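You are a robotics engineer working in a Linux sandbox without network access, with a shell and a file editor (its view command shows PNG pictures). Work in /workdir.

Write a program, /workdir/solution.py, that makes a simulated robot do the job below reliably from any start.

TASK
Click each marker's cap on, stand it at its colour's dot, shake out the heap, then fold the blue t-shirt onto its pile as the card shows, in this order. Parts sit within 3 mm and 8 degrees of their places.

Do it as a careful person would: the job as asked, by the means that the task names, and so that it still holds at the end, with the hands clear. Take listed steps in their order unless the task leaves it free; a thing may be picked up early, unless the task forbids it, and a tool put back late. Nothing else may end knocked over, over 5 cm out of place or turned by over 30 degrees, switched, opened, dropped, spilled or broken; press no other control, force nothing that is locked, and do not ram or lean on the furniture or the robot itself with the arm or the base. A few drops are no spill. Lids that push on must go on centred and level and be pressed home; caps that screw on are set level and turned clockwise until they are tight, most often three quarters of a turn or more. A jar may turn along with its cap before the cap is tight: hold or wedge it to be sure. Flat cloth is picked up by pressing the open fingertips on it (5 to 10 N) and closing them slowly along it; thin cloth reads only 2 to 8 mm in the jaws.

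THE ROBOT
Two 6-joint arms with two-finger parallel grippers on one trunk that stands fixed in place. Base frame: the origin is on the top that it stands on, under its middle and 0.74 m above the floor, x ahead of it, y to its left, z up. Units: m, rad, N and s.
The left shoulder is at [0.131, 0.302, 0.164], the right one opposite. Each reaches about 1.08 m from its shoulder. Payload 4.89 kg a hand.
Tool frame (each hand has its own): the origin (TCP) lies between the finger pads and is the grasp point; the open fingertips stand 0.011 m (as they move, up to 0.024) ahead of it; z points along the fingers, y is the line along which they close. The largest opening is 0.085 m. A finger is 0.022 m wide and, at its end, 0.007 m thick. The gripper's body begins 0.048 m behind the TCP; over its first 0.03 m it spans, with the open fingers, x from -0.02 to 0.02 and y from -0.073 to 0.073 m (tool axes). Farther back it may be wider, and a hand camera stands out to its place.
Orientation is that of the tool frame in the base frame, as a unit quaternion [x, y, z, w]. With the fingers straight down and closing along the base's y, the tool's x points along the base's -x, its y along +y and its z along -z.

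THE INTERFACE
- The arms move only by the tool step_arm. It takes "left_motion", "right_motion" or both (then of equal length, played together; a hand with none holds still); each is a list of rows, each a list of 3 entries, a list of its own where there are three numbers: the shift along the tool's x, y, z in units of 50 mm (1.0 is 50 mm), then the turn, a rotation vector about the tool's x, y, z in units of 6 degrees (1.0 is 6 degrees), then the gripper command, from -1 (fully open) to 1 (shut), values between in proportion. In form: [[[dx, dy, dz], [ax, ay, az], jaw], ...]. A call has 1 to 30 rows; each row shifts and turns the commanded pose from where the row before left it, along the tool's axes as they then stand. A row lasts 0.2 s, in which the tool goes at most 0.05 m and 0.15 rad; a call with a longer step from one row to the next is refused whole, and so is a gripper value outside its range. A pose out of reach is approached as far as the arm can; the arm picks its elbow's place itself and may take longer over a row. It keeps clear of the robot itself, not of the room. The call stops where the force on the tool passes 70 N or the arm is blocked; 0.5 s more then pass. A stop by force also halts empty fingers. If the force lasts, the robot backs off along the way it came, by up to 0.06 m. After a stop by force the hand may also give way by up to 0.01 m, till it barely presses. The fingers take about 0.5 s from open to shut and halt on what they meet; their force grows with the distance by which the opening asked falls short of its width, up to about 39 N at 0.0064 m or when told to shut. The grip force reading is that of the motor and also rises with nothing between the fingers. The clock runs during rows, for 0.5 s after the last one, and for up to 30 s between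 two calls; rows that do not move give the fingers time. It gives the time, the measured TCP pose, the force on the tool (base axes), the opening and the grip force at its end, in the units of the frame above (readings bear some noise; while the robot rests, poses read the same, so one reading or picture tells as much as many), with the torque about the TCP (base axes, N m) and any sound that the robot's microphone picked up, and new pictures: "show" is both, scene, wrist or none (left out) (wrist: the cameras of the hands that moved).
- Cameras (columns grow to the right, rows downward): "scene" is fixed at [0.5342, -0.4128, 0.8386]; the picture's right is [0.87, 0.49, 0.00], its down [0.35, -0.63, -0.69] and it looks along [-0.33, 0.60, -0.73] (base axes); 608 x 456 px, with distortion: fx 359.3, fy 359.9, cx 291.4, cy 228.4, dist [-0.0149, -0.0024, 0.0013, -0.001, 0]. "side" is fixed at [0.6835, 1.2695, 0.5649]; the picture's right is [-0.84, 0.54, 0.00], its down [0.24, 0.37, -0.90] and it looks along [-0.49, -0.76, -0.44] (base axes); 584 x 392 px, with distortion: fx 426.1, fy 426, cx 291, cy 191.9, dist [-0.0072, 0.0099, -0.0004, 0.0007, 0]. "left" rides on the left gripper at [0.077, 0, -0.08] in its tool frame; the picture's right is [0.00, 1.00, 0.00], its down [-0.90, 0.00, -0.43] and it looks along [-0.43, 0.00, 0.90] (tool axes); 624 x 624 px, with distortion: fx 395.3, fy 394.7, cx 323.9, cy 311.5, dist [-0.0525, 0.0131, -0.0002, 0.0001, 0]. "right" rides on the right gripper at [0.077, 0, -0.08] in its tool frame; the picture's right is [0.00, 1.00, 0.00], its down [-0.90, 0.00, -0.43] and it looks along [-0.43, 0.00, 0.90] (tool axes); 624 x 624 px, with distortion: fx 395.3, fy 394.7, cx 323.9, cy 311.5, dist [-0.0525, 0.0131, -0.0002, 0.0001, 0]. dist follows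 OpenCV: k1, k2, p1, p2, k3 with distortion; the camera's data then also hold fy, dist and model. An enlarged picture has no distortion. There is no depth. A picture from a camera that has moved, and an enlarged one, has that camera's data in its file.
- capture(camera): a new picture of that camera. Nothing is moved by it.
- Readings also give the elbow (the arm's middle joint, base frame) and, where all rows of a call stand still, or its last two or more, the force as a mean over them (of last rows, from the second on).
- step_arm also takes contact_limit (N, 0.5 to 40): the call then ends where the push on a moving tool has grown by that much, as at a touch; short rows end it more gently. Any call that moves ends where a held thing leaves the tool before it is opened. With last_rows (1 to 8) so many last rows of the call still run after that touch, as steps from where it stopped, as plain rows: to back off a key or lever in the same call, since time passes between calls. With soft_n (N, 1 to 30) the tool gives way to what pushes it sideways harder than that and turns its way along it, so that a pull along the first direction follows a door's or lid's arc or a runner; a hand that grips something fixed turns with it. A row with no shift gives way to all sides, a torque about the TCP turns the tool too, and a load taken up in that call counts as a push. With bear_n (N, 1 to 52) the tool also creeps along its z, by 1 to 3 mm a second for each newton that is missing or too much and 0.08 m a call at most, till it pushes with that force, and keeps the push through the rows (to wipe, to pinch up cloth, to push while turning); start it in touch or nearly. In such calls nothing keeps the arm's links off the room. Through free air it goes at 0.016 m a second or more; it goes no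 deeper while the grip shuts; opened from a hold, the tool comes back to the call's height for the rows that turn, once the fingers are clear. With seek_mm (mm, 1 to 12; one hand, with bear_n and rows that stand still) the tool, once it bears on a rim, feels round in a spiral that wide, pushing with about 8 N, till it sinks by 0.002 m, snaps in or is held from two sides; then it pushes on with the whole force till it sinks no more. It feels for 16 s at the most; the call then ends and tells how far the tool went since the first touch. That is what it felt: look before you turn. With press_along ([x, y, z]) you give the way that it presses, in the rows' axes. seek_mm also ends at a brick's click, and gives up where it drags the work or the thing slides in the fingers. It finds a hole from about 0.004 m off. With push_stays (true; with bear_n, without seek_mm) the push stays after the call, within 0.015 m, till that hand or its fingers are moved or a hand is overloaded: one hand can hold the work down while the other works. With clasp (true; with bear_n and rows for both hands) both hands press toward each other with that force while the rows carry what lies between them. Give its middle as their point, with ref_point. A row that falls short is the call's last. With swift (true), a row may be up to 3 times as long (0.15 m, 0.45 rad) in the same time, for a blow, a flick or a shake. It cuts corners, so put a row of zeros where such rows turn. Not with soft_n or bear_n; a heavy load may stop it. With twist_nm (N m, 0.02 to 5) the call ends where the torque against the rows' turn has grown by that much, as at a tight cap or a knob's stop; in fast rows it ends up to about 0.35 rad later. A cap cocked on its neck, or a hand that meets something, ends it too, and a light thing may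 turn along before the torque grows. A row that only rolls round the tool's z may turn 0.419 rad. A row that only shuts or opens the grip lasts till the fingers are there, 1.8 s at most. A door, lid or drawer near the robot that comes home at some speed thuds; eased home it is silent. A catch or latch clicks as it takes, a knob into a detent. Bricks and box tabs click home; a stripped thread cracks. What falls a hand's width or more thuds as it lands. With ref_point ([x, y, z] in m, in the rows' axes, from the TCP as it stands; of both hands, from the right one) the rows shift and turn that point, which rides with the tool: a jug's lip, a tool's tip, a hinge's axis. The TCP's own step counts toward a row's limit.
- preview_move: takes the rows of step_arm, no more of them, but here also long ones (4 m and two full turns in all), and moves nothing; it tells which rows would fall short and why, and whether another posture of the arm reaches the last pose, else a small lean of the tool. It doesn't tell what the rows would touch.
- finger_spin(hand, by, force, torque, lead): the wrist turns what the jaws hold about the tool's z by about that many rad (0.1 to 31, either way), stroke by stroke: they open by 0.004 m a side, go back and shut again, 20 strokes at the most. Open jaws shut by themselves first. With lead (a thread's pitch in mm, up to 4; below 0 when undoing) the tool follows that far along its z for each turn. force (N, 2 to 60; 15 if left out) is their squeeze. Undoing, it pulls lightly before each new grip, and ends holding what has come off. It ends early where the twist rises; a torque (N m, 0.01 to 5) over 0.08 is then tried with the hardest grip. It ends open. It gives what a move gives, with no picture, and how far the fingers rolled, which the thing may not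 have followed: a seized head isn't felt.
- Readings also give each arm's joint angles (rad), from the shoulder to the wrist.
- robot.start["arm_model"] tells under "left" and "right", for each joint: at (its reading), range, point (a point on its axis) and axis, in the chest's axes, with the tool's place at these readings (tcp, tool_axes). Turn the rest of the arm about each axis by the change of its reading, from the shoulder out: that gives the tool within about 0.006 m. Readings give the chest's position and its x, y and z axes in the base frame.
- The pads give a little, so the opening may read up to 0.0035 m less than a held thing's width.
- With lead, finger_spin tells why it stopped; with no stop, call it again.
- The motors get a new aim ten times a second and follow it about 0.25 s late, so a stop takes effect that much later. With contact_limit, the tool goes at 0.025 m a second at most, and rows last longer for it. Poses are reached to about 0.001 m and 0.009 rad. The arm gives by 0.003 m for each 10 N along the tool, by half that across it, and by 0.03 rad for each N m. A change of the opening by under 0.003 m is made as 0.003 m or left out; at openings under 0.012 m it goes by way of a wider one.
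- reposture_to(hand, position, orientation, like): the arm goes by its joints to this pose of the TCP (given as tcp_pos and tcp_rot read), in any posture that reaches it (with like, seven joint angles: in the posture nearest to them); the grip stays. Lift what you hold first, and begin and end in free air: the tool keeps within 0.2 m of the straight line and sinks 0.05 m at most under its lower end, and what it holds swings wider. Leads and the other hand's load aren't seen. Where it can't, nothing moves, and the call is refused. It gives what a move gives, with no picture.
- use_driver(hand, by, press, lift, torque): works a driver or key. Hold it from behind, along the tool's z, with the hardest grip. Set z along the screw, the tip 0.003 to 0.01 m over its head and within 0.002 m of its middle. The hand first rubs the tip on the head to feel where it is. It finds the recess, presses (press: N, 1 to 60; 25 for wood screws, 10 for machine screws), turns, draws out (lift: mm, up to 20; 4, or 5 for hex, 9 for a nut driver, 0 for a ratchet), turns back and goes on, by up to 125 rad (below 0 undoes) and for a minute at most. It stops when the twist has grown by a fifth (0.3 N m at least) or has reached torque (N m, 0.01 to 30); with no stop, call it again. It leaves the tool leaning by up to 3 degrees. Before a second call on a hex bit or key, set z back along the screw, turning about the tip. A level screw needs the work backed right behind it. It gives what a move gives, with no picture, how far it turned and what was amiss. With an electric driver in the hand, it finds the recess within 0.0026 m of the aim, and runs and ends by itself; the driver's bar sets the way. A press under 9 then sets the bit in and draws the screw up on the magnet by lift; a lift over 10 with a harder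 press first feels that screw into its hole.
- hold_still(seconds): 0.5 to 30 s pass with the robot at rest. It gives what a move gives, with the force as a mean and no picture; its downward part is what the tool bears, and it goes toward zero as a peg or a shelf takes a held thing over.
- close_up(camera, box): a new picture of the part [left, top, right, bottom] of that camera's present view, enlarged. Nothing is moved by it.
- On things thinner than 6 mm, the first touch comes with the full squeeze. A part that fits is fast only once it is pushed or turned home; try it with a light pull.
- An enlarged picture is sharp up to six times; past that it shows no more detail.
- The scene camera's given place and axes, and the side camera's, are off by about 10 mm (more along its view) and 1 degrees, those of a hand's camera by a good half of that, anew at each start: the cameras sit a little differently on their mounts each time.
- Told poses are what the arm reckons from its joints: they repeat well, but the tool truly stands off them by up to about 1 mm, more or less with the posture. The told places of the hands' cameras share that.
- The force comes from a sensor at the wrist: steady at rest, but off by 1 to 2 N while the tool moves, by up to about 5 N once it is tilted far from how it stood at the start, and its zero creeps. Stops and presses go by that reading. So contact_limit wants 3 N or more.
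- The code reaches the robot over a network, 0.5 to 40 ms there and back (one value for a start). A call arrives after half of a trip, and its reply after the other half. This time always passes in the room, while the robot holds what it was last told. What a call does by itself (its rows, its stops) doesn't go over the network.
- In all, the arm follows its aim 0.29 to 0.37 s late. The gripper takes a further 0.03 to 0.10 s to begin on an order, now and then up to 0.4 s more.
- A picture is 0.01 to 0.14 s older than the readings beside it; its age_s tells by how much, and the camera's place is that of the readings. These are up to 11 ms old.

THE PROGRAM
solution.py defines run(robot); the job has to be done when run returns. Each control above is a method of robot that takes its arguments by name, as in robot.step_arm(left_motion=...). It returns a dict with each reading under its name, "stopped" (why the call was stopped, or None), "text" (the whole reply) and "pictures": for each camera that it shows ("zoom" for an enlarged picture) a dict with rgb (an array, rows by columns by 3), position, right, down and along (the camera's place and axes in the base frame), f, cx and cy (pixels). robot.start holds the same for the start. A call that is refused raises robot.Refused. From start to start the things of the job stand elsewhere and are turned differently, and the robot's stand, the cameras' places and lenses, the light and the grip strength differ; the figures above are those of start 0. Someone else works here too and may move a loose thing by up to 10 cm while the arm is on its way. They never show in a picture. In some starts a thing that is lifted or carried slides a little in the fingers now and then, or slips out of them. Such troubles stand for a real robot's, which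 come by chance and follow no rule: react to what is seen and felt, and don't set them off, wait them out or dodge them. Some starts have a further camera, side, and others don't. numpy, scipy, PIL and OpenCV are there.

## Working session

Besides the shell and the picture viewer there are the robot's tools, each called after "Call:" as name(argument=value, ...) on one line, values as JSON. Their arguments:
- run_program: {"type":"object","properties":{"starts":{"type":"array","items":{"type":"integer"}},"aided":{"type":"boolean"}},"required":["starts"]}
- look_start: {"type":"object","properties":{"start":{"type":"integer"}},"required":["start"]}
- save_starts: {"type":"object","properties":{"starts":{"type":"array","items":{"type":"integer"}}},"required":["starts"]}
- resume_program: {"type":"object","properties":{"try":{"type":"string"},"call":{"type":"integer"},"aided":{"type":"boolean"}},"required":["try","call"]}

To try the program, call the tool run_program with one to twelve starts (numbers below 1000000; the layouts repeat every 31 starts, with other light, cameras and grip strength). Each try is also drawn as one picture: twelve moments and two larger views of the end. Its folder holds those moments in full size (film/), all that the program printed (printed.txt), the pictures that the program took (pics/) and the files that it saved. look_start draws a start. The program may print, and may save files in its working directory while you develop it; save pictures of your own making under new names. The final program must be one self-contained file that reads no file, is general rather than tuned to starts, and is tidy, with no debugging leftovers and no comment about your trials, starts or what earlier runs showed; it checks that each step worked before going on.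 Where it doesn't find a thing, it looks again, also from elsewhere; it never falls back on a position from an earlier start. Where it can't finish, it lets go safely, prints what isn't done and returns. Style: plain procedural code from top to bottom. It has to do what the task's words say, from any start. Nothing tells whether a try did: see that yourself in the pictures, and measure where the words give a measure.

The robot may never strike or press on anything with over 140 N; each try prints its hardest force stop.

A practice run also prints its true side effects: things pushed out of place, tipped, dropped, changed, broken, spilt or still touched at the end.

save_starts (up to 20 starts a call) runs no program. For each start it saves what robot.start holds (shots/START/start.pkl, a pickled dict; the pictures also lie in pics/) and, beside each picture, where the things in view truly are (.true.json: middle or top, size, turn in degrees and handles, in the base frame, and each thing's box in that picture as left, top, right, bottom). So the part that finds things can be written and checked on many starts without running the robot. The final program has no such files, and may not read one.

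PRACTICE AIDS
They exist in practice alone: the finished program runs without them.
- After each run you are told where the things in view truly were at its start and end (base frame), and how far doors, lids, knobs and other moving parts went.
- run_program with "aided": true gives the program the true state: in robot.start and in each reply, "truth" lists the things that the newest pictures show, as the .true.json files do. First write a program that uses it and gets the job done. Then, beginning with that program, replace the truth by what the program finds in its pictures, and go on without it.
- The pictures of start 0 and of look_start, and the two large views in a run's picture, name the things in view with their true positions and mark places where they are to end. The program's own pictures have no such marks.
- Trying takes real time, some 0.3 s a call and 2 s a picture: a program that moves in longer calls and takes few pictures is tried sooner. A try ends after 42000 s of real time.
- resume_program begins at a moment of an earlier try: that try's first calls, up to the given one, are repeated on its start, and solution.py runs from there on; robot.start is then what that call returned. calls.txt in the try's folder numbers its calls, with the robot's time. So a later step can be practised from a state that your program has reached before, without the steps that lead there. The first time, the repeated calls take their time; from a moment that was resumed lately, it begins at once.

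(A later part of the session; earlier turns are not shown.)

```bash
cd /workdir && cat src/kin.py
```

```text
FIXED = np.array([[[0.085, -0.217, 0], [0.485, 0.213, 0.009]], [[0.083, -0.217, 0], [0.487, -0.206, 0.021]], [[0.083, 0.202, 0], [0.487, 0.213, 0.021]],
                  [[0.093, 0.023, 0], [0.161, 0.193, BLOCK_TOP]], [[0.22, -0.032, 0], [0.475, 0.19, 0.052]]])
LINKS = [(0.066, 3), (0.055, 8), (0.064, 4), (0.046, 9), (0.046, 4), (0.046, 4), (0.044, 6), (0.028, 2)]
ARM_RADII = np.repeat(*zip(*LINKS))


def dot(a, b):
    return (a * b).sum(-1, keepdims=True)


def arm(hand, p, R):
    """The arm's posture for tool poses: its last joint's angle, its margin to the joint limits, and the middles of spheres that cover it."""
    mirror = vec(1, 1 if hand == "right" else -1, 1)
    x, z, p = R[..., 0] * mirror, R[..., 2] * mirror, p * mirror
    wrist = p - 0.242 * z
    to_x, to_y = dot(wrist - ARM_BASE, X), dot(wrist - ARM_BASE, Y)
    swing = np.arctan2(to_y, to_x) - np.arcsin(np.minimum(1.0, 0.134 / np.hypot(to_x, to_y)))
    out, side = np.cos(swing) * X + np.sin(swing) * Y, np.cos(swing) * Y - np.sin(swing) * X
    link = np.cross(z, side)
    link = link / np.sqrt(dot(link, link) + 1e-12)
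    knuckle = wrist - 0.1 * link
    far, high = dot(knuckle - ARM_BASE, out), dot(knuckle - ARM_BASE, Z)
    bend = np.arccos(np.clip((far ** 2 + high ** 2 - 0.425 ** 2 - 0.392 ** 2) / (2 * 0.425 * 0.392), -1, 1))
    lift = np.arctan2(far, high) - np.arctan2(0.392 * np.sin(bend), 0.425 + 0.392 * np.cos(bend))
    pitch = lift + bend + np.arctan2(dot(link, Z), dot(link, out))
    roll = np.arctan2(dot(x, np.cross(link, z)), -dot(x, link))
    margins = [bend - 0.3, 2.8 - bend, lift + 1.6, pitch + 1.1, 4.7 - pitch, np.arccos(np.minimum(np.abs(dot(z, side)), 1)) - 0.3, 3.0 - np.abs(roll)]
    elbow = ARM_BASE + 0.425 * (np.sin(lift) * out + np.cos(lift) * Z)
    links = [(ARM_BASE + 0.06 * side, ARM_BASE + 0.16 * side), (ARM_BASE + 0.138 * side, elbow + 0.138 * side), (elbow, elbow + 0.15 * side),
             (elbow, knuckle - 0.127 * side), (knuckle - 0.147 * side, knuckle), (knuckle - 0.02 * link, wrist), (wrist - 0.02 * z, wrist + 0.152 * z),
             (p + 0.05 * x - 0.10 * z, p + 0.08 * x - 0.09 * z)]
    middles = np.concatenate([np.linspace(a, b, n, axis=-2) for (a, b), (_, n) in zip(links, LINKS)], axis=-2) * mirror
    return roll[..., 0] * mirror[1], np.min(margins, axis=0)[..., 0], middles


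def hand_balls(p, R, width):
    """Spheres that cover the fingers, the gripper's body and its camera."""
    tip, half = tip_ahead(width), width / 2
    finger = [(x * (0.011 - r), half + r, tip - back, r) for back, r in [(0.0036, 0.0036), (0.011, 0.004), (0.02, 0.006), (0.032, 0.008)] for x in (-1, 0, 1)]
    finger += [(0, half + 0.016, tip - 0.05, 0.014), (0, 0.04 + 0.3 * half, -0.055, 0.02), (0, 0.02, -0.07, 0.022)]
    balls = np.array(finger + [(x, -y, z, r) for x, y, z, r in finger] + [(0, 0, -0.11, 0.044), (0, 0, -0.16, 0.044), (0.08, 0, -0.09, 0.028), (0.05, 0, -0.10, 0.025)])
    return p[..., None, :] + balls[:, :3] @ np.swapaxes(R, -1, -2), balls[:, 3]


def boxes():
    placed = FIXED + S["shift"]
    placed[3] += S["block moved"]
    return placed


def clutter(centres, radii, but=(), tall=False):
    """How far these spheres keep from the table and from what is on it, or only from the tall things."""
    x, y, z = np.moveaxis(centres, -1, 0)
    outside = np.maximum(boxes()[:, 0] - centres[..., None, :], centres[..., None, :] - boxes()[:, 1])
    far = [(np.linalg.norm(np.maximum(outside, 0), axis=-1) + np.minimum(outside.max(-1), 0)).min(-1)]
    if not tall:
        far += [z + 0.04 * (y > S["table"][1, 1] + radii), np.hypot(x, y) - np.where(z < 0.14, 0.056, 0.03), np.hypot(x - ARM_BASE[0], np.abs(y) + ARM_BASE[1]) - 0.08]
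    for key, rod in S["rods"].items():
        if key not in but and (rod["kind"] == "standing" or not tall):
            reach = rod["length"] / 2 - 0.005
            along = np.clip(dot(centres - rod["centre"], rod["axis"]), -reach, reach + 0.03 * (rod["kind"] == "marker"))
            far.append(np.linalg.norm(centres - rod["centre"] - along * rod["axis"], axis=-1) - 0.01)
    return (np.min(far, axis=0) - radii).min(-1)


def apart(c, d, r=ARM_RADII, s=ARM_RADII):
    """The gap between two sets of spheres."""
    squares = dot(c, c) + np.swapaxes(dot(d, d), -1, -2) - 2 * c @ np.swapaxes(d, -1, -2)
    return (np.sqrt(np.maximum(squares, 0)) - r[:, None] - s).min((-1, -2))


def gaps(margin, c):
    """How far an arm keeps from its limits, the walls, the table, the things on it, itself and the robot's fixed parts."""
    (x, y, z), r, (low, high) = np.moveaxis(c, -1, 0), ARM_RADII, S["table"]
    bases = np.hypot(np.hypot(x - ARM_BASE[0], np.abs(y) + ARM_BASE[1]), np.maximum(z - 0.17, 0)) - r - 0.07
    around = np.min([x - low[0], y - low[1], z + 0.04 * (y > high[1] + r), np.hypot(x, y) - np.where(z - r / 2 < 0.12, 0.055, 0.028)], axis=0) - r
    return np.min([margin / 2, around.min(-1), bases[..., 20:].min(-1), clutter(c, r, tall=True), apart(c[..., 24:, :], c[..., :11, :], r[24:], r[:11])], axis=0)


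def room(hand, p, R, other=None):
    _, margin, c = arm(hand, p, R)
    return np.minimum(gaps(margin, c), apart(c, arm(OTHER[hand], *(other or pose(OTHER[hand]))[:2])[2]) - 0.01)


def stacked(poses):
    return np.array([q[0] for q in poses]), np.array([q[1] for q in poses])


def sweep(hand, a, b, n):
    """n poses from a to b on a straight line; the tool rolls the way round that its last joint allows."""
    (p, R), (q, Q) = a[:2], b[:2]
    first, last = arm(hand, p, R)[0], arm(hand, q, Q)[0]
    lean = np.cross(R[:, 2], Q[:, 2])
    angle = math.atan2(np.linalg.norm(lean), R[:, 2] @ Q[:, 2])
    parts = np.arange(1, n + 1) / n
    poses = [(p + (q - p) * t, spin(lean, angle * t) @ R) for t in parts]
    rolls = first + (last - first) * parts - arm(hand, *stacked(poses))[0]
    return [(place, axes @ spin(Z, roll), *b[2:]) for (place, axes), roll in zip(poses, rolls)]


def route(hand, now, stops):
    """Rows from a pose through the stops, short enough for the tool's speed."""
    path = []
    for stop in stops:
        n = rows_between(now, stop, 0.048, 0.14)
        while True:
            leg = sweep(hand, now, stop, n)
            if all(rows_between(a, b, 0.049, 0.148) == 1 for a, b in zip([now] + leg, leg)) or n > 90:
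                break
            n += max(1, n // 4)
        path, now = path + leg, stop
    return path


def leeway(hand, poses, other):
    """For each pose, the room that the arm has and how far the hand keeps from the things on the table."""
    p, R = stacked(poses)
    return np.minimum(room(hand, p, R, other), clutter(*hand_balls(p, R, max(opening(hand), *poses[-1][2:], 0))))


def free_way(hand, start, goal, other, high):
    """Rows through free air between two poses: straight if there is room, else round by the roomiest way. None if there is no way."""
    enough = min(0.015, max(leeway(hand, [start, goal], other).min(), 0) - 0.003)
    best = (enough - 0.008, None)
    for detour, up in itertools.product([None, (0.42, 0.2), (0.45, 0.42), (0.42, 0.0), (0.38, 0.7), (0.15, 0.75)], (0, 0.06, 0.14)):
        first, last = ([(at(p, high + up), R, *width)] * bool(p[2] < high + up - 0.002) for p, R, *width in (start[:2], goal))
        middle = [(vec(detour[0], detour[1] * (1 if hand == "left" else -1), max(high, start[0][2], goal[0][2]) + up), tool(180, 0))] if detour else []
        path = route(hand, start, first + middle + last + [goal])
        best = max(best, (leeway(hand, path, other).min(), path), key=lambda b: b[0])
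        if best[0] >= enough:
            break
    return best[1]


def travel(hand, p, R, *width, high=0.0):
    path = free_way(hand, pose(hand), (np.array(p, float), R, *width), pose(OTHER[hand]), high)
    if path is None:
        raise Stuck(f"the {hand} arm finds no free way")
    return play({hand: path})


def rest():
    return vec(0.42, -0.06, 0.28) + S["shift"], tool(130, 10)


def approach(goals):
    """The hands through free air to their poses: together if there is room, else one after the other."""
    paths = {h: route(h, pose(h), [g]) for h, g in goals.items()}
    if len(paths) == 2:
        count = max(len(p) for p in paths.values())
        paths = {h: p + p[-1:] * (count - len(p)) for h, p in paths.items()}
        if min(leeway(h, paths[h], stacked(paths[OTHER[h]])).min() for h in HANDS) > 0.01:
            return play(paths)
    moves = list(goals.items())
    for order in [moves, moves[::-1], [("right", rest())] + sorted(moves, key=lambda move: move[0])][:len(moves) * 2 - 1]:
        now, paths = {h: pose(h) for h in HANDS}, []
        for hand, goal in order:
            paths.append(room(hand, *goal[:2], now[OTHER[hand]]) > 0 and free_way(hand, now[hand], goal, now[OTHER[hand]], 0.08))
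            now[hand] = goal
            if not paths[-1]:
                break
        else:
            return [play({hand: path}) for (hand, _), path in zip(order, paths)]
    raise Stuck("the arms find no free way")
```

```bash
cd /workdir && cat src/cam.py src/rods.py src/dbg.py
```

```text
def view(picture, hand):
    """A hand camera's picture with its lens, its told place, and the tool's axes when it was taken."""
    u, _, vt = np.linalg.svd(np.column_stack([picture["right"], picture["down"], picture["along"]]))
    lens = np.array([[picture["f"], 0, picture["cx"]], [0, picture.get("fy", picture["f"]), picture["cy"]], [0, 0, 1.0]])
    v = {"hand": hand, "rgb": picture["rgb"], "lens": lens, "dist": np.array(picture.get("dist", np.zeros(5)), float),
         "told": (np.array(picture["position"], float), u @ vt)}
    return mounted(v, S["mount"][hand])


def mounted(v, mount):
    place, axes = v["told"]
    return dict(v, place=place + axes @ mount[:3], axes=axes @ cv2.Rodrigues(mount[3:])[0])


def snap(hand):
    return view(S["robot"].capture(camera=hand)["pictures"][hand], hand)


def project(v, points):
    local = (np.reshape(points, (-1, 3)) - v["place"]) @ v["axes"]
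    xy = local[:, :2] / np.maximum(local[:, 2:], 1e-3)
    r2 = np.minimum((xy ** 2).sum(1, keepdims=True), 2.0)
    k1, k2, p1, p2, _ = v["dist"]
    x, y = xy[:, :1], xy[:, 1:]
    xy = xy * (1 + k1 * r2 + k2 * r2 ** 2) + np.hstack([2 * p1 * x * y + p2 * (r2 + 2 * x * x), p1 * (r2 + 2 * y * y) + 2 * p2 * x * y]) * (r2 < 2)
    return xy * v["lens"][[0, 1], [0, 1]] + v["lens"][:2, 2]


def rays(v, pixels):
    n = cv2.undistortPoints(np.array(pixels, float).reshape(-1, 1, 2), v["lens"], v["dist"]).reshape(-1, 2)
    return np.column_stack([n, np.ones(len(n))]) @ v["axes"].T


def on_level(v, pixels, z):
    d = rays(v, pixels)
    return v["place"] + d * (z - v["place"][2]) / d[:, 2:]


def warp(v, grid, layer=None):
    """The picture, or a layer of its size, laid onto a grid of points; black where the picture ends."""
    uv = project(v, grid).reshape(*grid.shape[:2], 2).astype(np.float32)
    return cv2.remap(v["rgb"] if layer is None else layer, uv[..., 0], uv[..., 1], cv2.INTER_LINEAR)


def from_above(v, corner, size, z, cell):
    xs, ys = (corner[k] + cell * np.arange(round(size[k] / cell)) for k in (0, 1))
    return warp(v, np.stack(np.meshgrid(xs, ys, [z], indexing="ij"), -1)[:, :, 0]), None


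def sample(v, points):
    return warp(v, np.reshape(points, (1, -1, 3)))[0].astype(float)


def aim(target, R, distance, across=0.0, up=0.0):
    """The tool pose from which its camera sees the target clear of the fingers."""
    return np.array(target, float) - R @ (CAMERA + distance * unit([up - 0.17, across, 1])), R


def chroma(rgb):
    logs = np.log(np.asarray(rgb, np.float32) + 6)
    return logs[..., 0] - logs[..., 1], logs[..., 2] - logs[..., 1]


def tinted(rgb, colour):
    a, b = chroma(rgb)
    tests = {"red": (a + 0.6 * b > 0.45) & (b < 0.15), "yellow": (a + b < np.interp(rgb[..., 1], [180, 235], [-0.48, -0.28])) & (a > -0.1),
             "green": (a + 0.5 * b < -0.55) & (a < -0.2) & (b < -0.15), "purple": (b > 0.28) & (a > 0.12),
             "blue": (b > 0.08) & (b - a > 0.3) & (a < 0), "white": (np.abs(a - 0.03) < 0.13) & (np.abs(b + 0.04) < 0.2)}
    return tests[colour] & (np.max(rgb, axis=-1) > (70 if colour == "white" else 22))


def blobs(v, colour):
    """The pixels of each patch of that colour."""
    mask = ndimage.binary_opening(tinted(cv2.GaussianBlur(v["rgb"], (0, 0), 0.7), colour))
    labels, _ = ndimage.label(ndimage.binary_fill_holes(ndimage.binary_closing(mask)))
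    found = [np.argwhere(labels[box] == k + 1)[:, ::-1] + [box[1].start, box[0].start] for k, box in enumerate(ndimage.find_objects(labels))]
    return [b for b in found if len(b) > 25]


def ring(centre, axis, radius, n=16):
    u = unit(np.cross(axis, Z if abs(axis[2]) < 0.9 else X))
    t = np.arange(n)[:, None] * 2 * math.pi / n
    return centre + radius * (np.cos(t) * u + np.sin(t) * np.cross(axis, u))


def find_dots(v):
    """The pixel of each colour's dot: a small round patch on a white strip."""
    dots = {}
    for colour in COLOURS:
        for blob in blobs(v, colour):
            points = on_level(v, blob, BLOCK_TOP)
            middle, spread = points.mean(0), np.sqrt(np.linalg.eigvalsh(np.cov(points[:, :2].T)))
            whole = blob.min() > 1 and blob.max() < len(v["rgb"]) - 2
            if whole and 0.002 < spread[0] and spread[1] < min(0.0045, 1.25 * spread[0]):
                if tinted(sample(v, ring(middle, Z, 0.0095)), "white").mean() > 0.5:
                    dots[colour] = project(v, middle)[0]
    return dots


def fit_mounts(views):
    """Where the hand cameras truly sit and where the dots are, from several views of the dots."""
    seen = [(v, find_dots(v)) for v in views]
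    first = [np.median([on_level(v, d[c], BLOCK_TOP)[0] for v, d in seen if c in d], axis=0) for c in COLOURS]

    def misses(x):
        mounts, dots = dict(zip(HANDS, x[:12].reshape(2, 6))), dict(zip(COLOURS, x[12:].reshape(4, 3)))
        out = [(project(mounted(v, mounts[v["hand"]]), dots[c])[0] - d[c]) / 0.7 for v, d in seen for c in d]
        return np.concatenate(out + [x[:12] / np.tile([0.005, 0.005, 0.012] + [0.01] * 3, 2), (x[14::3] - BLOCK_TOP) / 0.001])

    fit = least_squares(misses, np.r_[np.zeros(12), np.ravel(first)], x_scale=0.01, loss="soft_l1", f_scale=2.0)
    S["mount"] = dict(zip(HANDS, fit.x[:12].reshape(2, 6)))
    S["dots"] = dict(zip(COLOURS, fit.x[12:].reshape(4, 3)))
    return float(np.sqrt(np.mean(fit.fun ** 2)))


LENGTHS = {"cap": 0.042, "marker": 0.100, "capped": 0.142}
RADIUS = 0.0091
COMPASS = np.array([flat(k * math.pi / 12)[:2] for k in range(24)]).T


def ends(rod):
    return rod["centre"] - rod["axis"] * rod["length"] / 2, rod["centre"] + rod["axis"] * rod["length"] / 2


def outline_miss(v, blob, a, b):
    """By how many pixels the patch reaches past the outline of a rod from a to b, in each direction."""
    axis = unit(b - a)
    miss = (blob @ COMPASS).max(0) - (project(v, np.vstack([ring(a, axis, RADIUS), ring(b, axis, RADIUS)])) @ COMPASS).max(0)
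    return miss - 0.8 * np.clip(miss.mean(), -2.0, 0.5)


def fit_rod(sights, middle, axis, length):
    """The lying or standing rod whose outline best matches the patches in these views, and the miss that is left, in metres."""
    def rod(x):
        return {"centre": x[:3], "axis": spin(Z, x[3]) @ axis, "length": x[4] if axis[2] == 0 else length}

    def misses(x):
        return np.concatenate([outline_miss(v, blob, *ends(rod(x))) * np.linalg.norm(middle - v["place"]) / v["lens"][0, 0] for v, blob in sights])

    fit = least_squares(misses, np.r_[middle, 0, length], x_scale=[0.01, 0.01, 0.01, 0.3, 0.01], max_nfev=25)
    return dict(rod(fit.x), miss=np.sqrt(np.mean(fit.fun ** 2)))


def hulls(v, colour):
    whole = [b for b in blobs(v, colour) if b.min() > 1 and b.max() < len(v["rgb"]) - 2]
    return [cv2.convexHull(b.astype(np.int32))[:, 0].astype(float) for b in whole]


def guess(v, hull, z):
    points = on_level(v, hull, z)
    (x, y), sides, angle = cv2.minAreaRect((points[:, :2] * 1000).astype(np.float32))
    return vec(x, y, z * 1000) / 1000, flat((angle + 90 * (sides[1] > sides[0])) * DEG), max(sides) / 1000, min(sides) / 1000


def find_rods(views):
    """Caps, markers and capped markers that lie about, by colour and kind; a marker's axis points to its tip."""
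    rods = {}
    for colour in COLOURS:
        seen = [[(v, h, *guess(v, h, 0.018)) for h in hulls(v, colour)] for v in views]
        seen = [[s for s in group if 0.016 < s[4] < 0.18 and 0.012 < s[5] < 0.04] for group in seen]
        for one, two in itertools.combinations(seen, 2):
            for first, second in itertools.product(one, two):
                middle, axis, length = first[2:5]
                if unit(middle - first[0]["place"]) @ unit(middle - second[0]["place"]) > 0.98:
                    continue
                if np.linalg.norm(middle - second[2]) > 0.025 or abs(length - second[4]) > 0.04:
                    continue
                tries = [(middle, axis, length - 0.004)] + [(at(middle, 0.03), -Z, LENGTHS["cap"])] * (length < 0.06)
                rod = min((fit_rod([first[:2], second[:2]], *t) for t in tries), key=lambda r: r["miss"] + 0.1 * max(0, 0.036 - r["length"]))
                kind = min(LENGTHS, key=lambda k: abs(LENGTHS[k] - rod["length"]))
                rod["miss"] += 0.1 * abs(LENGTHS[kind] - rod["length"])
                if rod["miss"] < rods.get((colour, kind), {"miss": 0.002})["miss"] and 0.002 < rod["centre"][2] < 0.04:
                    rods[colour, kind] = settle(dict(rod, colour=colour, kind=kind, length=LENGTHS[kind]), [first[0], second[0]])
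    return rods


def settle(rod, views):
    """The rod set exactly on what bears it, and turned so that its axis points to the tip or the cap."""
    floor = 0.009 if on_board(rod["centre"], 0.002) else 0.0
    rest = floor + (rod["length"] / 2 if rod["axis"][2] else 0.008 if rod["kind"] == "marker" else 0.009)
    rod["level"] = abs(rod["centre"][2] - rest) < 0.005
    if rod["level"]:
        rod["centre"] = at(rod["centre"], rest)
    if rod["kind"] == "marker":
        beyond = np.linspace(0.054, 0.066, 7)[:, None] * rod["axis"]
        tint = [sum(np.hypot(*chroma(sample(v, rod["centre"] + side * beyond))).mean() for v in views) for side in (1, -1)]
        rod["axis"] = rod["axis"] * (1 if tint[0] < tint[1] else -1)
    if rod["kind"] == "capped" and rod["axis"] @ S["laid"].get(rod["colour"], Y) < 0:
        rod["axis"] = -rod["axis"]
    return rod


def on_board(p, margin):
    return np.all(np.abs(p[:2] - S["shift"][:2] - [0.285, -0.002]) < np.array([0.2, 0.215]) + margin)


def refit(v, rod):
    """The rod's place in one more view, or None if it isn't there."""
    def placed(x):
        return dict(rod, centre=rod["centre"] + at(x, 0), axis=spin(Z, x[2]) @ rod["axis"])

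    scale = np.linalg.norm(rod["centre"] - v["place"]) / v["lens"][0, 0]
    for hull in hulls(v, rod["colour"]):
        offset = guess(v, hull, rod["centre"][2])[0] - rod["centre"]
        if np.linalg.norm(offset) < 0.02:
            fit = least_squares(lambda x: outline_miss(v, hull, *ends(placed(x))) * scale, at(offset, 0), x_scale=[0.01, 0.01, 0.3], max_nfev=25)
            if np.sqrt(np.mean(fit.fun ** 2)) < 0.0015:
                return placed(fit.x)
    return None

import time as _time, os as _os, re as _re, builtins as _b
_T0 = _time.time()
_m = _re.search(r"start(\d+)", _os.getcwd())
START = int(_m.group(1)) if _m else int(_os.environ.get("START", 0))
np.set_printoptions(precision=3, suppress=True, linewidth=200)
_LOG = open("log.txt", "w") if _m else None


def print(*a, **k):
    _b.print(*a, file=_LOG, flush=True)


def say(tag=""):
    r = S["last"]
    print(f"[{tag}] t={r['time']} wall={_time.time() - _T0:.0f}", *[f"| {h[0]} {np.round(r[h + '_tcp_pos'], 3).tolist()} F{r[h + '_contact_force']} w{r[h + '_gripper_width']:.4f}" for h in HANDS])


def shot(*cams):
    out = None
    for c in cams:
        r = S["robot"].capture(camera=c)
        for t in r.get("truth") or []:
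            if t["name"] == "blue t-shirt":
                out = t
    if out:
        print("   truth", out["own_corners"], out["neck"], out["lies_open"], out["top_z"])
    return out


_call = call


def call(name, **kw):
    r = _call(name, **kw)
    extra = [l for l in r["text"].splitlines() if not _re.match(r"(time|left_|right_|chest|stopped in row|left joints|right joints|head pan)", l)]
    if extra and _LOG:
        print("   ##", name, " | ".join(extra)[:300], [np.round(np.r_[r[h + "_tcp_pos"], r[h + "_tcp_rot"]], 3).tolist() for h in HANDS] if "meet" in r["text"] else "")
    return r


import pickle as _pickle
_count = [0]
_snap = snap
TRUTH = [None]


def snap(hand, tag=""):
    r = S["robot"].capture(camera=hand)
    v = view(r["pictures"][hand], hand)
    t = [t for t in r.get("truth") or [] if t["name"] == "blue t-shirt"]
    TRUTH[0] = t[0] if t else None
    if tag:
        _count[0] += 1
        if t:
            print("   truth", tag, t[0].get("own_corners"), t[0].get("neck"), t[0].get("lies_open"), t[0].get("top_z"))
        if _LOG:
            _pickle.dump(dict(v=v, truth=TRUTH[0], shift=S["shift"], poses={h: pose(h) for h in HANDS}, all=r.get("truth")), open(f"v{_count[0]:02d}_{tag}.pkl", "wb"))
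    return v


def fake_markers():
    for colour in COLOURS:
        S["rods"][colour, "standing"] = dict(kind="standing", colour=colour, length=0.142, centre=at(S["dots"][colour] - 0.0283 * X, 0.088), axis=Z)


def quick_setup():
    if _LOG:
        set_up_cameras()
    else:
        T = {t["name"]: t for t in S["robot"].start["truth"]}
        S["shift"] = at(np.array(T["class board"]["centre"][:2]) - [0.285, -0.002], 0)
        S["table"] = np.array([[-0.33, -0.63], [0.52, 0.80]]) + S["shift"][:2]
        S["dots"] = {c: vec(0.1475, 0.048 + 0.04 * k, 0.049) + S["shift"] for k, c in enumerate(COLOURS)}
        park("left"); park("right")
    fake_markers()


def keep(tag, views):
    _count[0] += 1
    t = TRUTH[0]
    say(tag)
    if t:
        print("   truth", tag, {k: v for k, v in t.items() if k not in ("name", "box", "centre")})
    if _LOG:
        _pickle.dump(dict(views=views, v=views[0], truth=t, shift=S["shift"], poses={h: pose(h) for h in HANDS}), open(f"v{_count[0]:02d}_{tag}.pkl", "wb"))
```

```bash
cd /workdir && cat src/markers.py src/y3.py
```

```text
PARK = {"left": (vec(0.34, 0.72, 0.32), tool(180, 0)), "right": (vec(0.50, -0.30, 0.30), tool(180, 0))}


def hover_over(p, R):
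    return p - 0.045 * R[:, 2] + 0.03 * Z, R


def look_from(hand, target, choices, distance=0.3):
    """A picture of the target from the first of these (heading, tilt) choices that the arm has room for."""
    for heading, tilt in choices:
        p, R = aim(target, tool(heading, tilt), distance)
        if room(hand, p, R) > 0.012:
            travel(hand, p, R, OPEN, high=0.12)
            return [snap(hand)]
    return []


def park(hand):
    travel(hand, *PARK[hand], high=0.12)


def set_up_cameras():
    """Finds the marker block and measures, from its dots, how both hand cameras sit."""
    park("left")
    for place in [(0.42, -0.03, 0.40), (0.36, 0.10, 0.34), (0.40, -0.12, 0.34)]:
        travel("right", vec(*place), tool(180, 24))
        views = [snap("right")]
        dots = find_dots(views[0])
        if len(dots) == len(COLOURS):
            break
    else:
        raise Stuck("the marker block's dots aren't found")
    middle = on_level(views[0], list(dots.values()), BLOCK_TOP).mean(0)
    for hand, turn, start in (("right", 1, 180), ("left", -1, 155)):
        S["table"] = np.array([[-0.33, -0.63], [0.52, 0.80]]) + middle[:2] - [0.1475, 0.108]
        for heading, tilt, distance, across in [(0, 12, 0.30, 0), (0, 45, 0.22, 0), (-55, 30, 0.21, 0.15), (5, 28, 0.24, -0.3)]:
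            p, R = aim(middle, tool(start + turn * heading, tilt), distance, across, 0.1)
            if room(hand, p, R) > 0.005:
                travel(hand, p, R)
                views.append(snap(hand))
        park(hand)
    if fit_mounts(views) > 1.5:
        raise Stuck("the views of the dots don't agree")
    S["shift"] = at(np.mean(list(S["dots"].values()), axis=0) - [0.1475, 0.108, 0], 0)
    S["table"] = np.array([[-0.33, -0.63], [0.52, 0.80]]) + S["shift"][:2]


def survey(colours):
    """Looks over the board, from more and more sides, till each of these colours' marker and cap are found."""
    ways = [((0.33, -0.10), 180, 22, 0.36), ((0.15, -0.12), 180, 10, 0.33), ((0.30, -0.12), 215, 38, 0.30), ((0.15, -0.12), 140, 35, 0.30),
            ((0.05, -0.04), 140, 12, 0.30), ((0.05, -0.04), 200, 30, 0.34), ((0.05, -0.17), 190, 30, 0.30), ((0.05, -0.02), 100, 25, 0.30),
            ((0.35, -0.28), 200, 15, 0.35), ((0.35, -0.28), 150, 40, 0.35), ((0.35, 0.15), 140, 15, 0.35), ((0.35, 0.15), 190, 40, 0.35)]
    views = []
    park("left")
    for k, (target, heading, tilt, distance) in enumerate(ways):
        views += look_from("right", at(target, 0.02) + S["shift"], [(heading + d, tilt + e) for e in (0, 15) for d in (0, -20, 20, -40)], distance)
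        if k >= 3 and k % 2:
            S["rods"] = {key: rod for key, rod in S["rods"].items() if rod["kind"] == "standing"} | find_rods(views)
            print("survey", k, *[f"\n   {key} {r['centre']} {r['axis']} {r['miss']:.4f} {r['level']}" for key, r in S["rods"].items()])
            if all((c, "capped") in S["rods"] or {(c, "cap"), (c, "marker")} <= set(S["rods"]) for c in colours):
                return


def grasps(rod, hand, spots, leans, lengthwise=False):
    """Ways to take the rod at these spots along it, with the fingers along each lean: (clearance, place, axes, opening)."""
    found = []
    for z, spot, side in itertools.product(leans, spots, (1, -1)):
        if abs(z @ rod["axis"]) > (0.3 if lengthwise else 0.85):
            continue
        across = unit(np.cross(z, rod["axis"]))
        R = frame(z - (z @ rod["axis"]) * rod["axis"], side * rod["axis"]) if lengthwise else frame(z, side * across)
        point = rod["centre"] + spot * (across if lengthwise else rod["axis"])
        size = rod["length"] if lengthwise else 0.0185
        free = min(room(hand, *pose_) for pose_ in [(point - 0.017 * R[:, 2], R), hover_over(point - 0.017 * R[:, 2], R)])
        slant = abs(R[:, 2] @ rod["axis"])
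        for depth, gap in itertools.product((0.016, 0.012, 0.009, 0.0078, 0.0068) if free > 0.004 else (), (0.008, 0.003)):
            p = point - (tip_ahead(size) - 0.0036 - (depth - 0.0036 - 0.0074 * slant) / math.sqrt(1 - slant ** 2)) * R[:, 2]
            near = min(clutter(*hand_balls(p, R, w), but=[(rod["colour"], rod["kind"])]) for w in (size, size + 2 * gap))
            if near > 0.001:
                found.append((min(free, 0.03) / 3 + min(depth, 0.009) + gap + 0.008 * -R[2, 2] - 0.3 * abs(spot - spots[0]), p, R, size + 2 * gap))
                break
    return sorted(found, key=lambda g: -g[0])


def lean(heading, tilt):
    return tool(heading, tilt)[:, 2]


def pick(hand, rod, p, R, width):
    """Takes the rod; gives its middle and axis in the tool's axes, or None if it isn't in the fingers."""
    travel(hand, *hover_over(p, R), max(width, 0.04), high=0.10)
    seen = refit(snap(hand), rod)
    if seen is None:
        print("not there")
        return None
    turn = spin(Z, math.atan2(np.cross(rod["axis"], seen["axis"])[2], rod["axis"] @ seen["axis"]))
    p, R = seen["centre"] + turn @ (p - rod["centre"]), turn @ R
    print("pick", hand, rod["colour"], rod["kind"], "moved", seen["centre"] - rod["centre"], "z", R[:, 2], "x", R[:, 0], width)
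    go({hand: (p - 0.03 * R[:, 2], R, width), "rows": 3})
    reply = go({hand: (p, R), "step": 0.005}, contact_limit=5)
    if reply["stopped"] and np.linalg.norm(pose(hand)[0] - p) > 0.003:
        go({hand: hover_over(p, R)})
        return None
    grip(hand, 0.0)
    q, Q = pose(hand)
    go({hand: (q + 0.015 * Z, Q), "step": 0.008}, {hand: (at(q, max(0.085, q[2] + 0.02)), Q)})
    say("lifted")
    del S["rods"][rod["colour"], rod["kind"]]
    if not holds(hand):
        grip(hand, 0.04)
        return None
    centre = Q.T @ (seen["centre"] - q)
    return dict(rod, centre=centre * [1, 0, 1], axis=Q.T @ seen["axis"])


def grip(hand, width):
    go({hand: (*pose(hand), width)})


def holds(hand):
    return opening(hand) > 0.01


def holding(held, centre, axis, roll=0.0):
    """The tool pose that gives the held rod this middle and axis, with the fingers rolled by so much from their steepest."""
    mine = frame(held["axis"], Z if abs(held["axis"][2]) < 0.99 else X)
    R = spin(axis, roll * DEG) @ frame(axis, -Z if abs(axis[2]) < 0.99 else X) @ mine.T
    return centre - R @ held["centre"], R


def rod_balls(rod):
    a, b = ends(rod)
    return np.linspace(a, b + 0.03 * rod["axis"] * (rod["kind"] == "marker"), 8), np.full(8, 0.0095)


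def lay_down(hand, held, wish=None):
    """Puts the held rod down flat where there is room, as near as can be to the wished (middle, axis)."""
    best = (-np.inf,)
    spots = [(vec(x, y, 0) + S["shift"], flat(a * DEG)) for x in (0.15, 0.19, 0.23, 0.285, 0.34, 0.395, 0.45) for y in (-0.16, -0.115, -0.07) for a in range(0, 360, 45)]
    for k, (spot, axis) in enumerate([wish] * (wish is not None) + spots):
        rod = dict(held, centre=at(spot, 0.0192), axis=axis)
        p, R = holding(held, rod["centre"], axis)
        centres, radii = rod_balls(rod)
        space = clutter(centres + 0.004 * Z, radii), clutter(*hand_balls(p + 0.003 * Z, R, opening(hand) + 0.012))
        if min(space) > 0.0:
            wide = min(clutter(centres + 0.012 * Z, radii + 0.0), 0.012) + min([np.linalg.norm(r["centre"] - spot) for r in S["rods"].values()] + [0.07])
            free = min(room(hand, p, R), room(hand, at(hover_over(p, R)[0], 0.11), R))
            both = min(free, 0.03) + min(np.linalg.norm((spot - ARM_BASE)[:2]), 0.33) / 2
            score = wide + both + (wish is not None and k == 0)
            if free > 0.005 and score > best[0]:
                best = (score, p, R, rod)
    if len(best) == 1:
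        raise Stuck("there is no room to put a thing down")
    _, p, R, rod = best
    travel(hand, p + 0.02 * Z, R, high=0.085)
    go({hand: (p - 0.002 * Z, R), "step": 0.004}, contact_limit=3)
    say("laid")
    grip(hand, opening(hand) + 0.014)
    go({hand: (pose(hand)[0] - 0.03 * R[:, 2], R)}, {hand: (at(hover_over(p, R)[0], 0.11), R)})
    S["rods"][rod["colour"], rod["kind"]] = dict(rod, level=True)
    S["laid"][rod["colour"]] = rod["axis"]


def take_cap(colour):
    """The cap in a hand, held across: (hand, cap), or None where it first had to be moved or was missed."""
    rod = S["rods"][colour, "cap"]
    leans = [lean(h, t) for t in (0, 15, 30, 45, 57) for h in range(0, 360, 30 if t else 360)]
    for hand, lengthwise in itertools.product(("right", "left"), (False, True)[:1 + (rod["axis"][2] == 0)]):
        ways = grasps(rod, hand, (0, 0.006, -0.006), leans, lengthwise)
        if ways:
            held = pick(hand, rod, *ways[0][1:])
            if held and (lengthwise or not rod["level"]):
                lay_down(hand, held)
                return None
            return held and (hand, held)
    raise Stuck(f"the {colour} cap can't be reached")


def meeting(cap_hand, cap, marker):
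    """Where the two hands bring cap and marker together: the joint's place, the marker's way, and each hand's roll."""
    joint, hand = vec(0.34, -0.11, 0.085) + S["shift"], OTHER[cap_hand]
    best = (-np.inf,)
    for heading, mine, theirs in itertools.product(range(0, 360, 30), (-40, -20, 0, 20, 40), (-40, -20, 0, 20, 40)):
        way = flat(heading * DEG)
        if way[1] * (1 if hand == "left" else -1) > 0.01:
            continue
        a, b = holding(marker, joint - 0.05 * way, way, mine), holding(cap, joint + 0.021 * way, -way, theirs)
        score = min(room(hand, *a, b), room(cap_hand, *b, a), 0.05) - 0.0001 * (abs(mine) + abs(theirs))
        if score > best[0]:
            (c, r), (d, s) = hand_balls(*a, 0.03), hand_balls(*b, 0.04)
            score = min(score, (np.linalg.norm(c[:, None] - d[None], axis=2) - r[:, None] - s[None]).min(), 3 * clutter(c, r), 3 * clutter(d, s),
                        room(cap_hand, b[0] + 0.06 * way, b[1], a))
            best = max(best, (score, way, a, b), key=lambda m: m[0])
    print("meeting", best[0], best[1], best[2][1][:, 2], best[3][1][:, 2])
    return best[1:]


def click_cap(colour):
    taken = take_cap(colour)
    if not taken:
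        return False
    cap_hand, cap = taken
    hand = OTHER[cap_hand]
    v = snap(cap_hand)
    cap["axis"] = cap["axis"] * mouth_side(v, cap_hand, cap)
    rod = S["rods"][colour, "marker"]
    step_aside(cap_hand)
    ways = grasps(rod, hand, (-0.015,), [-Z])
    marker = pick(hand, rod, *ways[0][1:])
    assert marker
    for turn in range(2):
        way, a, b = meeting(cap_hand, cap, marker)
        travel(hand, *a, high=0.085)
        travel(cap_hand, b[0] + 0.045 * way, b[1], high=0.085)
        r = go({cap_hand: (b[0] - 0.004 * way, b[1]), "step": 0.004}, contact_limit=4)
        say("touch"); print("short by", (pose(cap_hand)[0] - b[0]) @ way)
        if (pose(cap_hand)[0] - b[0]) @ way < 0.02:
            break
        go({cap_hand: (b[0] + 0.07 * way, b[1])})
        step_aside(cap_hand)
        cap["axis"] = -cap["axis"]
    base = pose(cap_hand)[0]
    out = []
    for k in range(1, 13):
        r = go({cap_hand: (pose(cap_hand)[0] - 0.002 * way, b[1])}) if MODE == 0 else call("step_arm", **{cap_hand + "_motion": [[[0, 0, 0], [0, 0, 0], 1.0]] * 8}, bear_n=10 + 5 * k, press_along=(b[1].T @ -way).tolist())
        out.append(f"{force(cap_hand) @ way:.0f}/{force(hand) @ way:.0f}N {1000 * (pose(cap_hand)[0] - pose(hand)[0] - b[0] + a[0]) @ way:.1f}" + ("SNAP" if r.get("heard") else ""))
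        if r.get("heard") or (MODE and k > 6):
            break
    print("PUSH", colour, S["last"][hand + "_grip_force"], *out, sep=" | ")
    go({cap_hand: (pose(cap_hand)[0] + 0.004 * way, b[1])})
    grip(cap_hand, 0.035)
    p, R = pose(cap_hand)
    go({cap_hand: (p - 0.05 * R[:, 2], R)})
    step_aside(cap_hand)
    capped = dict(marker, kind="capped", length=LENGTHS["capped"], centre=marker["centre"] + 0.021 * marker["axis"])
    lay_down(hand, capped, (rod["centre"] + 0.021 * rod["axis"], rod["axis"]))
    step_aside(hand)
    return True


def step_aside(hand):
    travel(hand, vec(0.47, -0.39, 0.10) + S["shift"] if hand == "right" else vec(0.48, 0.33, 0.10), tool(180, 0), high=0.085)


def mouth_side(v, hand, cap):
    """1 if the held cap's axis points to its mouth, else -1: the end that faces the camera is either a plain disc or a ring."""
    p, R = pose(hand)
    centre, axis = p + R @ cap["centre"], R @ cap["axis"]
    side = 1 if axis @ (v["place"] - centre) > 0 else -1
    plain = []
    for slide in np.linspace(-0.004, 0.004, 9):
        end = centre + side * axis * (0.021 + slide)
        disc = sample(v, np.vstack([ring(end, axis, r) for r in (0.002, 0.004, 0.0055, 0.007)]))
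        beyond = sample(v, ring(end + side * axis * 0.003, axis, 0.0091))
        plain.append((tinted(disc, cap["colour"]).mean(), tinted(beyond, cap["colour"]).mean(), np.log(disc.max(1) + 6).std()))
    print("mouth", side, *[f"{a:.2f}/{b:.2f}/{c:.3f}" for a, b, c in plain])
    return -side if min([c for a, b, c in plain if a > 0.95 and b < 0.7] + [1]) < 0.06 else side


def stand(colour):
    rod, hand = S["rods"][colour, "capped"], "right"
    hole = S["dots"][colour] - 0.0283 * X
    best = (-np.inf,)
    for tilt in (40, 30):
        for score, p, R, width in grasps(rod, hand, (0.02, 0.035), [unit(-Z - math.tan(tilt * DEG) * rod["axis"])]):
            held = dict(rod, centre=R.T @ (rod["centre"] - p), axis=R.T @ rod["axis"])
            for roll in range(0, 360, 15):
                q, Q = holding(held, at(hole, 0.015 + 0.071), Z, roll)
                free = min(room(hand, q, Q), room(hand, q + 0.06 * Z, Q), 3 * clutter(*hand_balls(q, Q, 0.026)), 0.04)
                best = max(best, (free + score / 10, p, R, width, roll), key=lambda b: b[0])
    print("stand", colour, best[0], best[4])
    held = pick(hand, rod, *best[1:4])
    if not held:
        return False
    q, Q = holding(held, at(hole, BLOCK_TOP + 0.071), Z, best[4])
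    p, R = pose(hand)
    travel(hand, at(p, 0.19), R)
    travel(hand, q + 0.04 * Z + 0.05 * unit(at(-Q[:, 2], 0)), Q)
    go({hand: (q + 0.025 * Z, Q)}, {hand: (q + 0.005 * Z, Q), "step": 0.01})
    snap(hand)
    go({hand: (q - 0.02 * Z, Q), "step": 0.003}, contact_limit=3)
    say("touch"); print("sunk", q - pose(hand)[0])
    if q[2] - pose(hand)[0][2] < 0.008:
        r = call("step_arm", **{hand + "_motion": [[[0, 0, 0], [0, 0, 0], 1.0]] * 3}, bear_n=6, seek_mm=4, press_along=(Q.T @ -Z).tolist())
        say("seek"); print("sunk", q - pose(hand)[0])
        snap(hand)
    p, Q = pose(hand)
    go({hand: (at(p, q[2] - 0.045), Q), "step": 0.004}, contact_limit=4)
    say("down"); print("sunk", q - pose(hand)[0])
    grip(hand, 0.026)
    p, Q = pose(hand)
    go({hand: (p + 0.04 * unit(at(-Q[:, 2], 0)), Q), "step": 0.015}, {hand: (at(p + 0.09 * unit(at(-Q[:, 2], 0)), 0.18), Q)})
    S["rods"][colour, "standing"] = dict(rod, kind="standing", centre=at(hole, 0.085), axis=Z)
    return True


def slide_block(by):
    end = S["dots"]["red"] - vec(0.0205, 0.012, 0.024)
    R = tool(270, -35)
    p = end - 0.008 * R[:, 2]
    print("room", room("right", p, R), room("right", p + by, R))
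    travel("right", p - 0.06 * R[:, 2], R, OPEN, high=0.10)
    go(right=(p, R), step=0.01, contact_limit=5); say("at block")
    grip("right", 0.064); say("gripped")
    go(right=(p + by, R), step=0.005, contact_limit=12); say("slid")
    grip("right", OPEN)
    go(right=(pose("right")[0] - 0.07 * R[:, 2], R))


def run(robot):
    global MODE
    MODE = START % 2
    begin(robot)
    try:
        set_up_cameras()
        survey(COLOURS)
        for colour in COLOURS:
            for attempt in range(3):
                try:
                    if click_cap(colour):
                        break
                except Stuck as e:
                    print("STUCK", e)
                    if holds("left") and opening("left") < 0.02 or holds("right") and opening("right") < 0.02:
                        raise
                    break
                survey([colour])
        travel("left", vec(0.0, 0.80, 0.30), tool(250, 0))
        slide_block(vec(0, -0.09, 0))
        look_from("right", at(S["dots"]["yellow"], 0.06), [(170, 30)])
    except Exception as e:
        import traceback
        print("CRASH", traceback.format_exc()[-600:])
```

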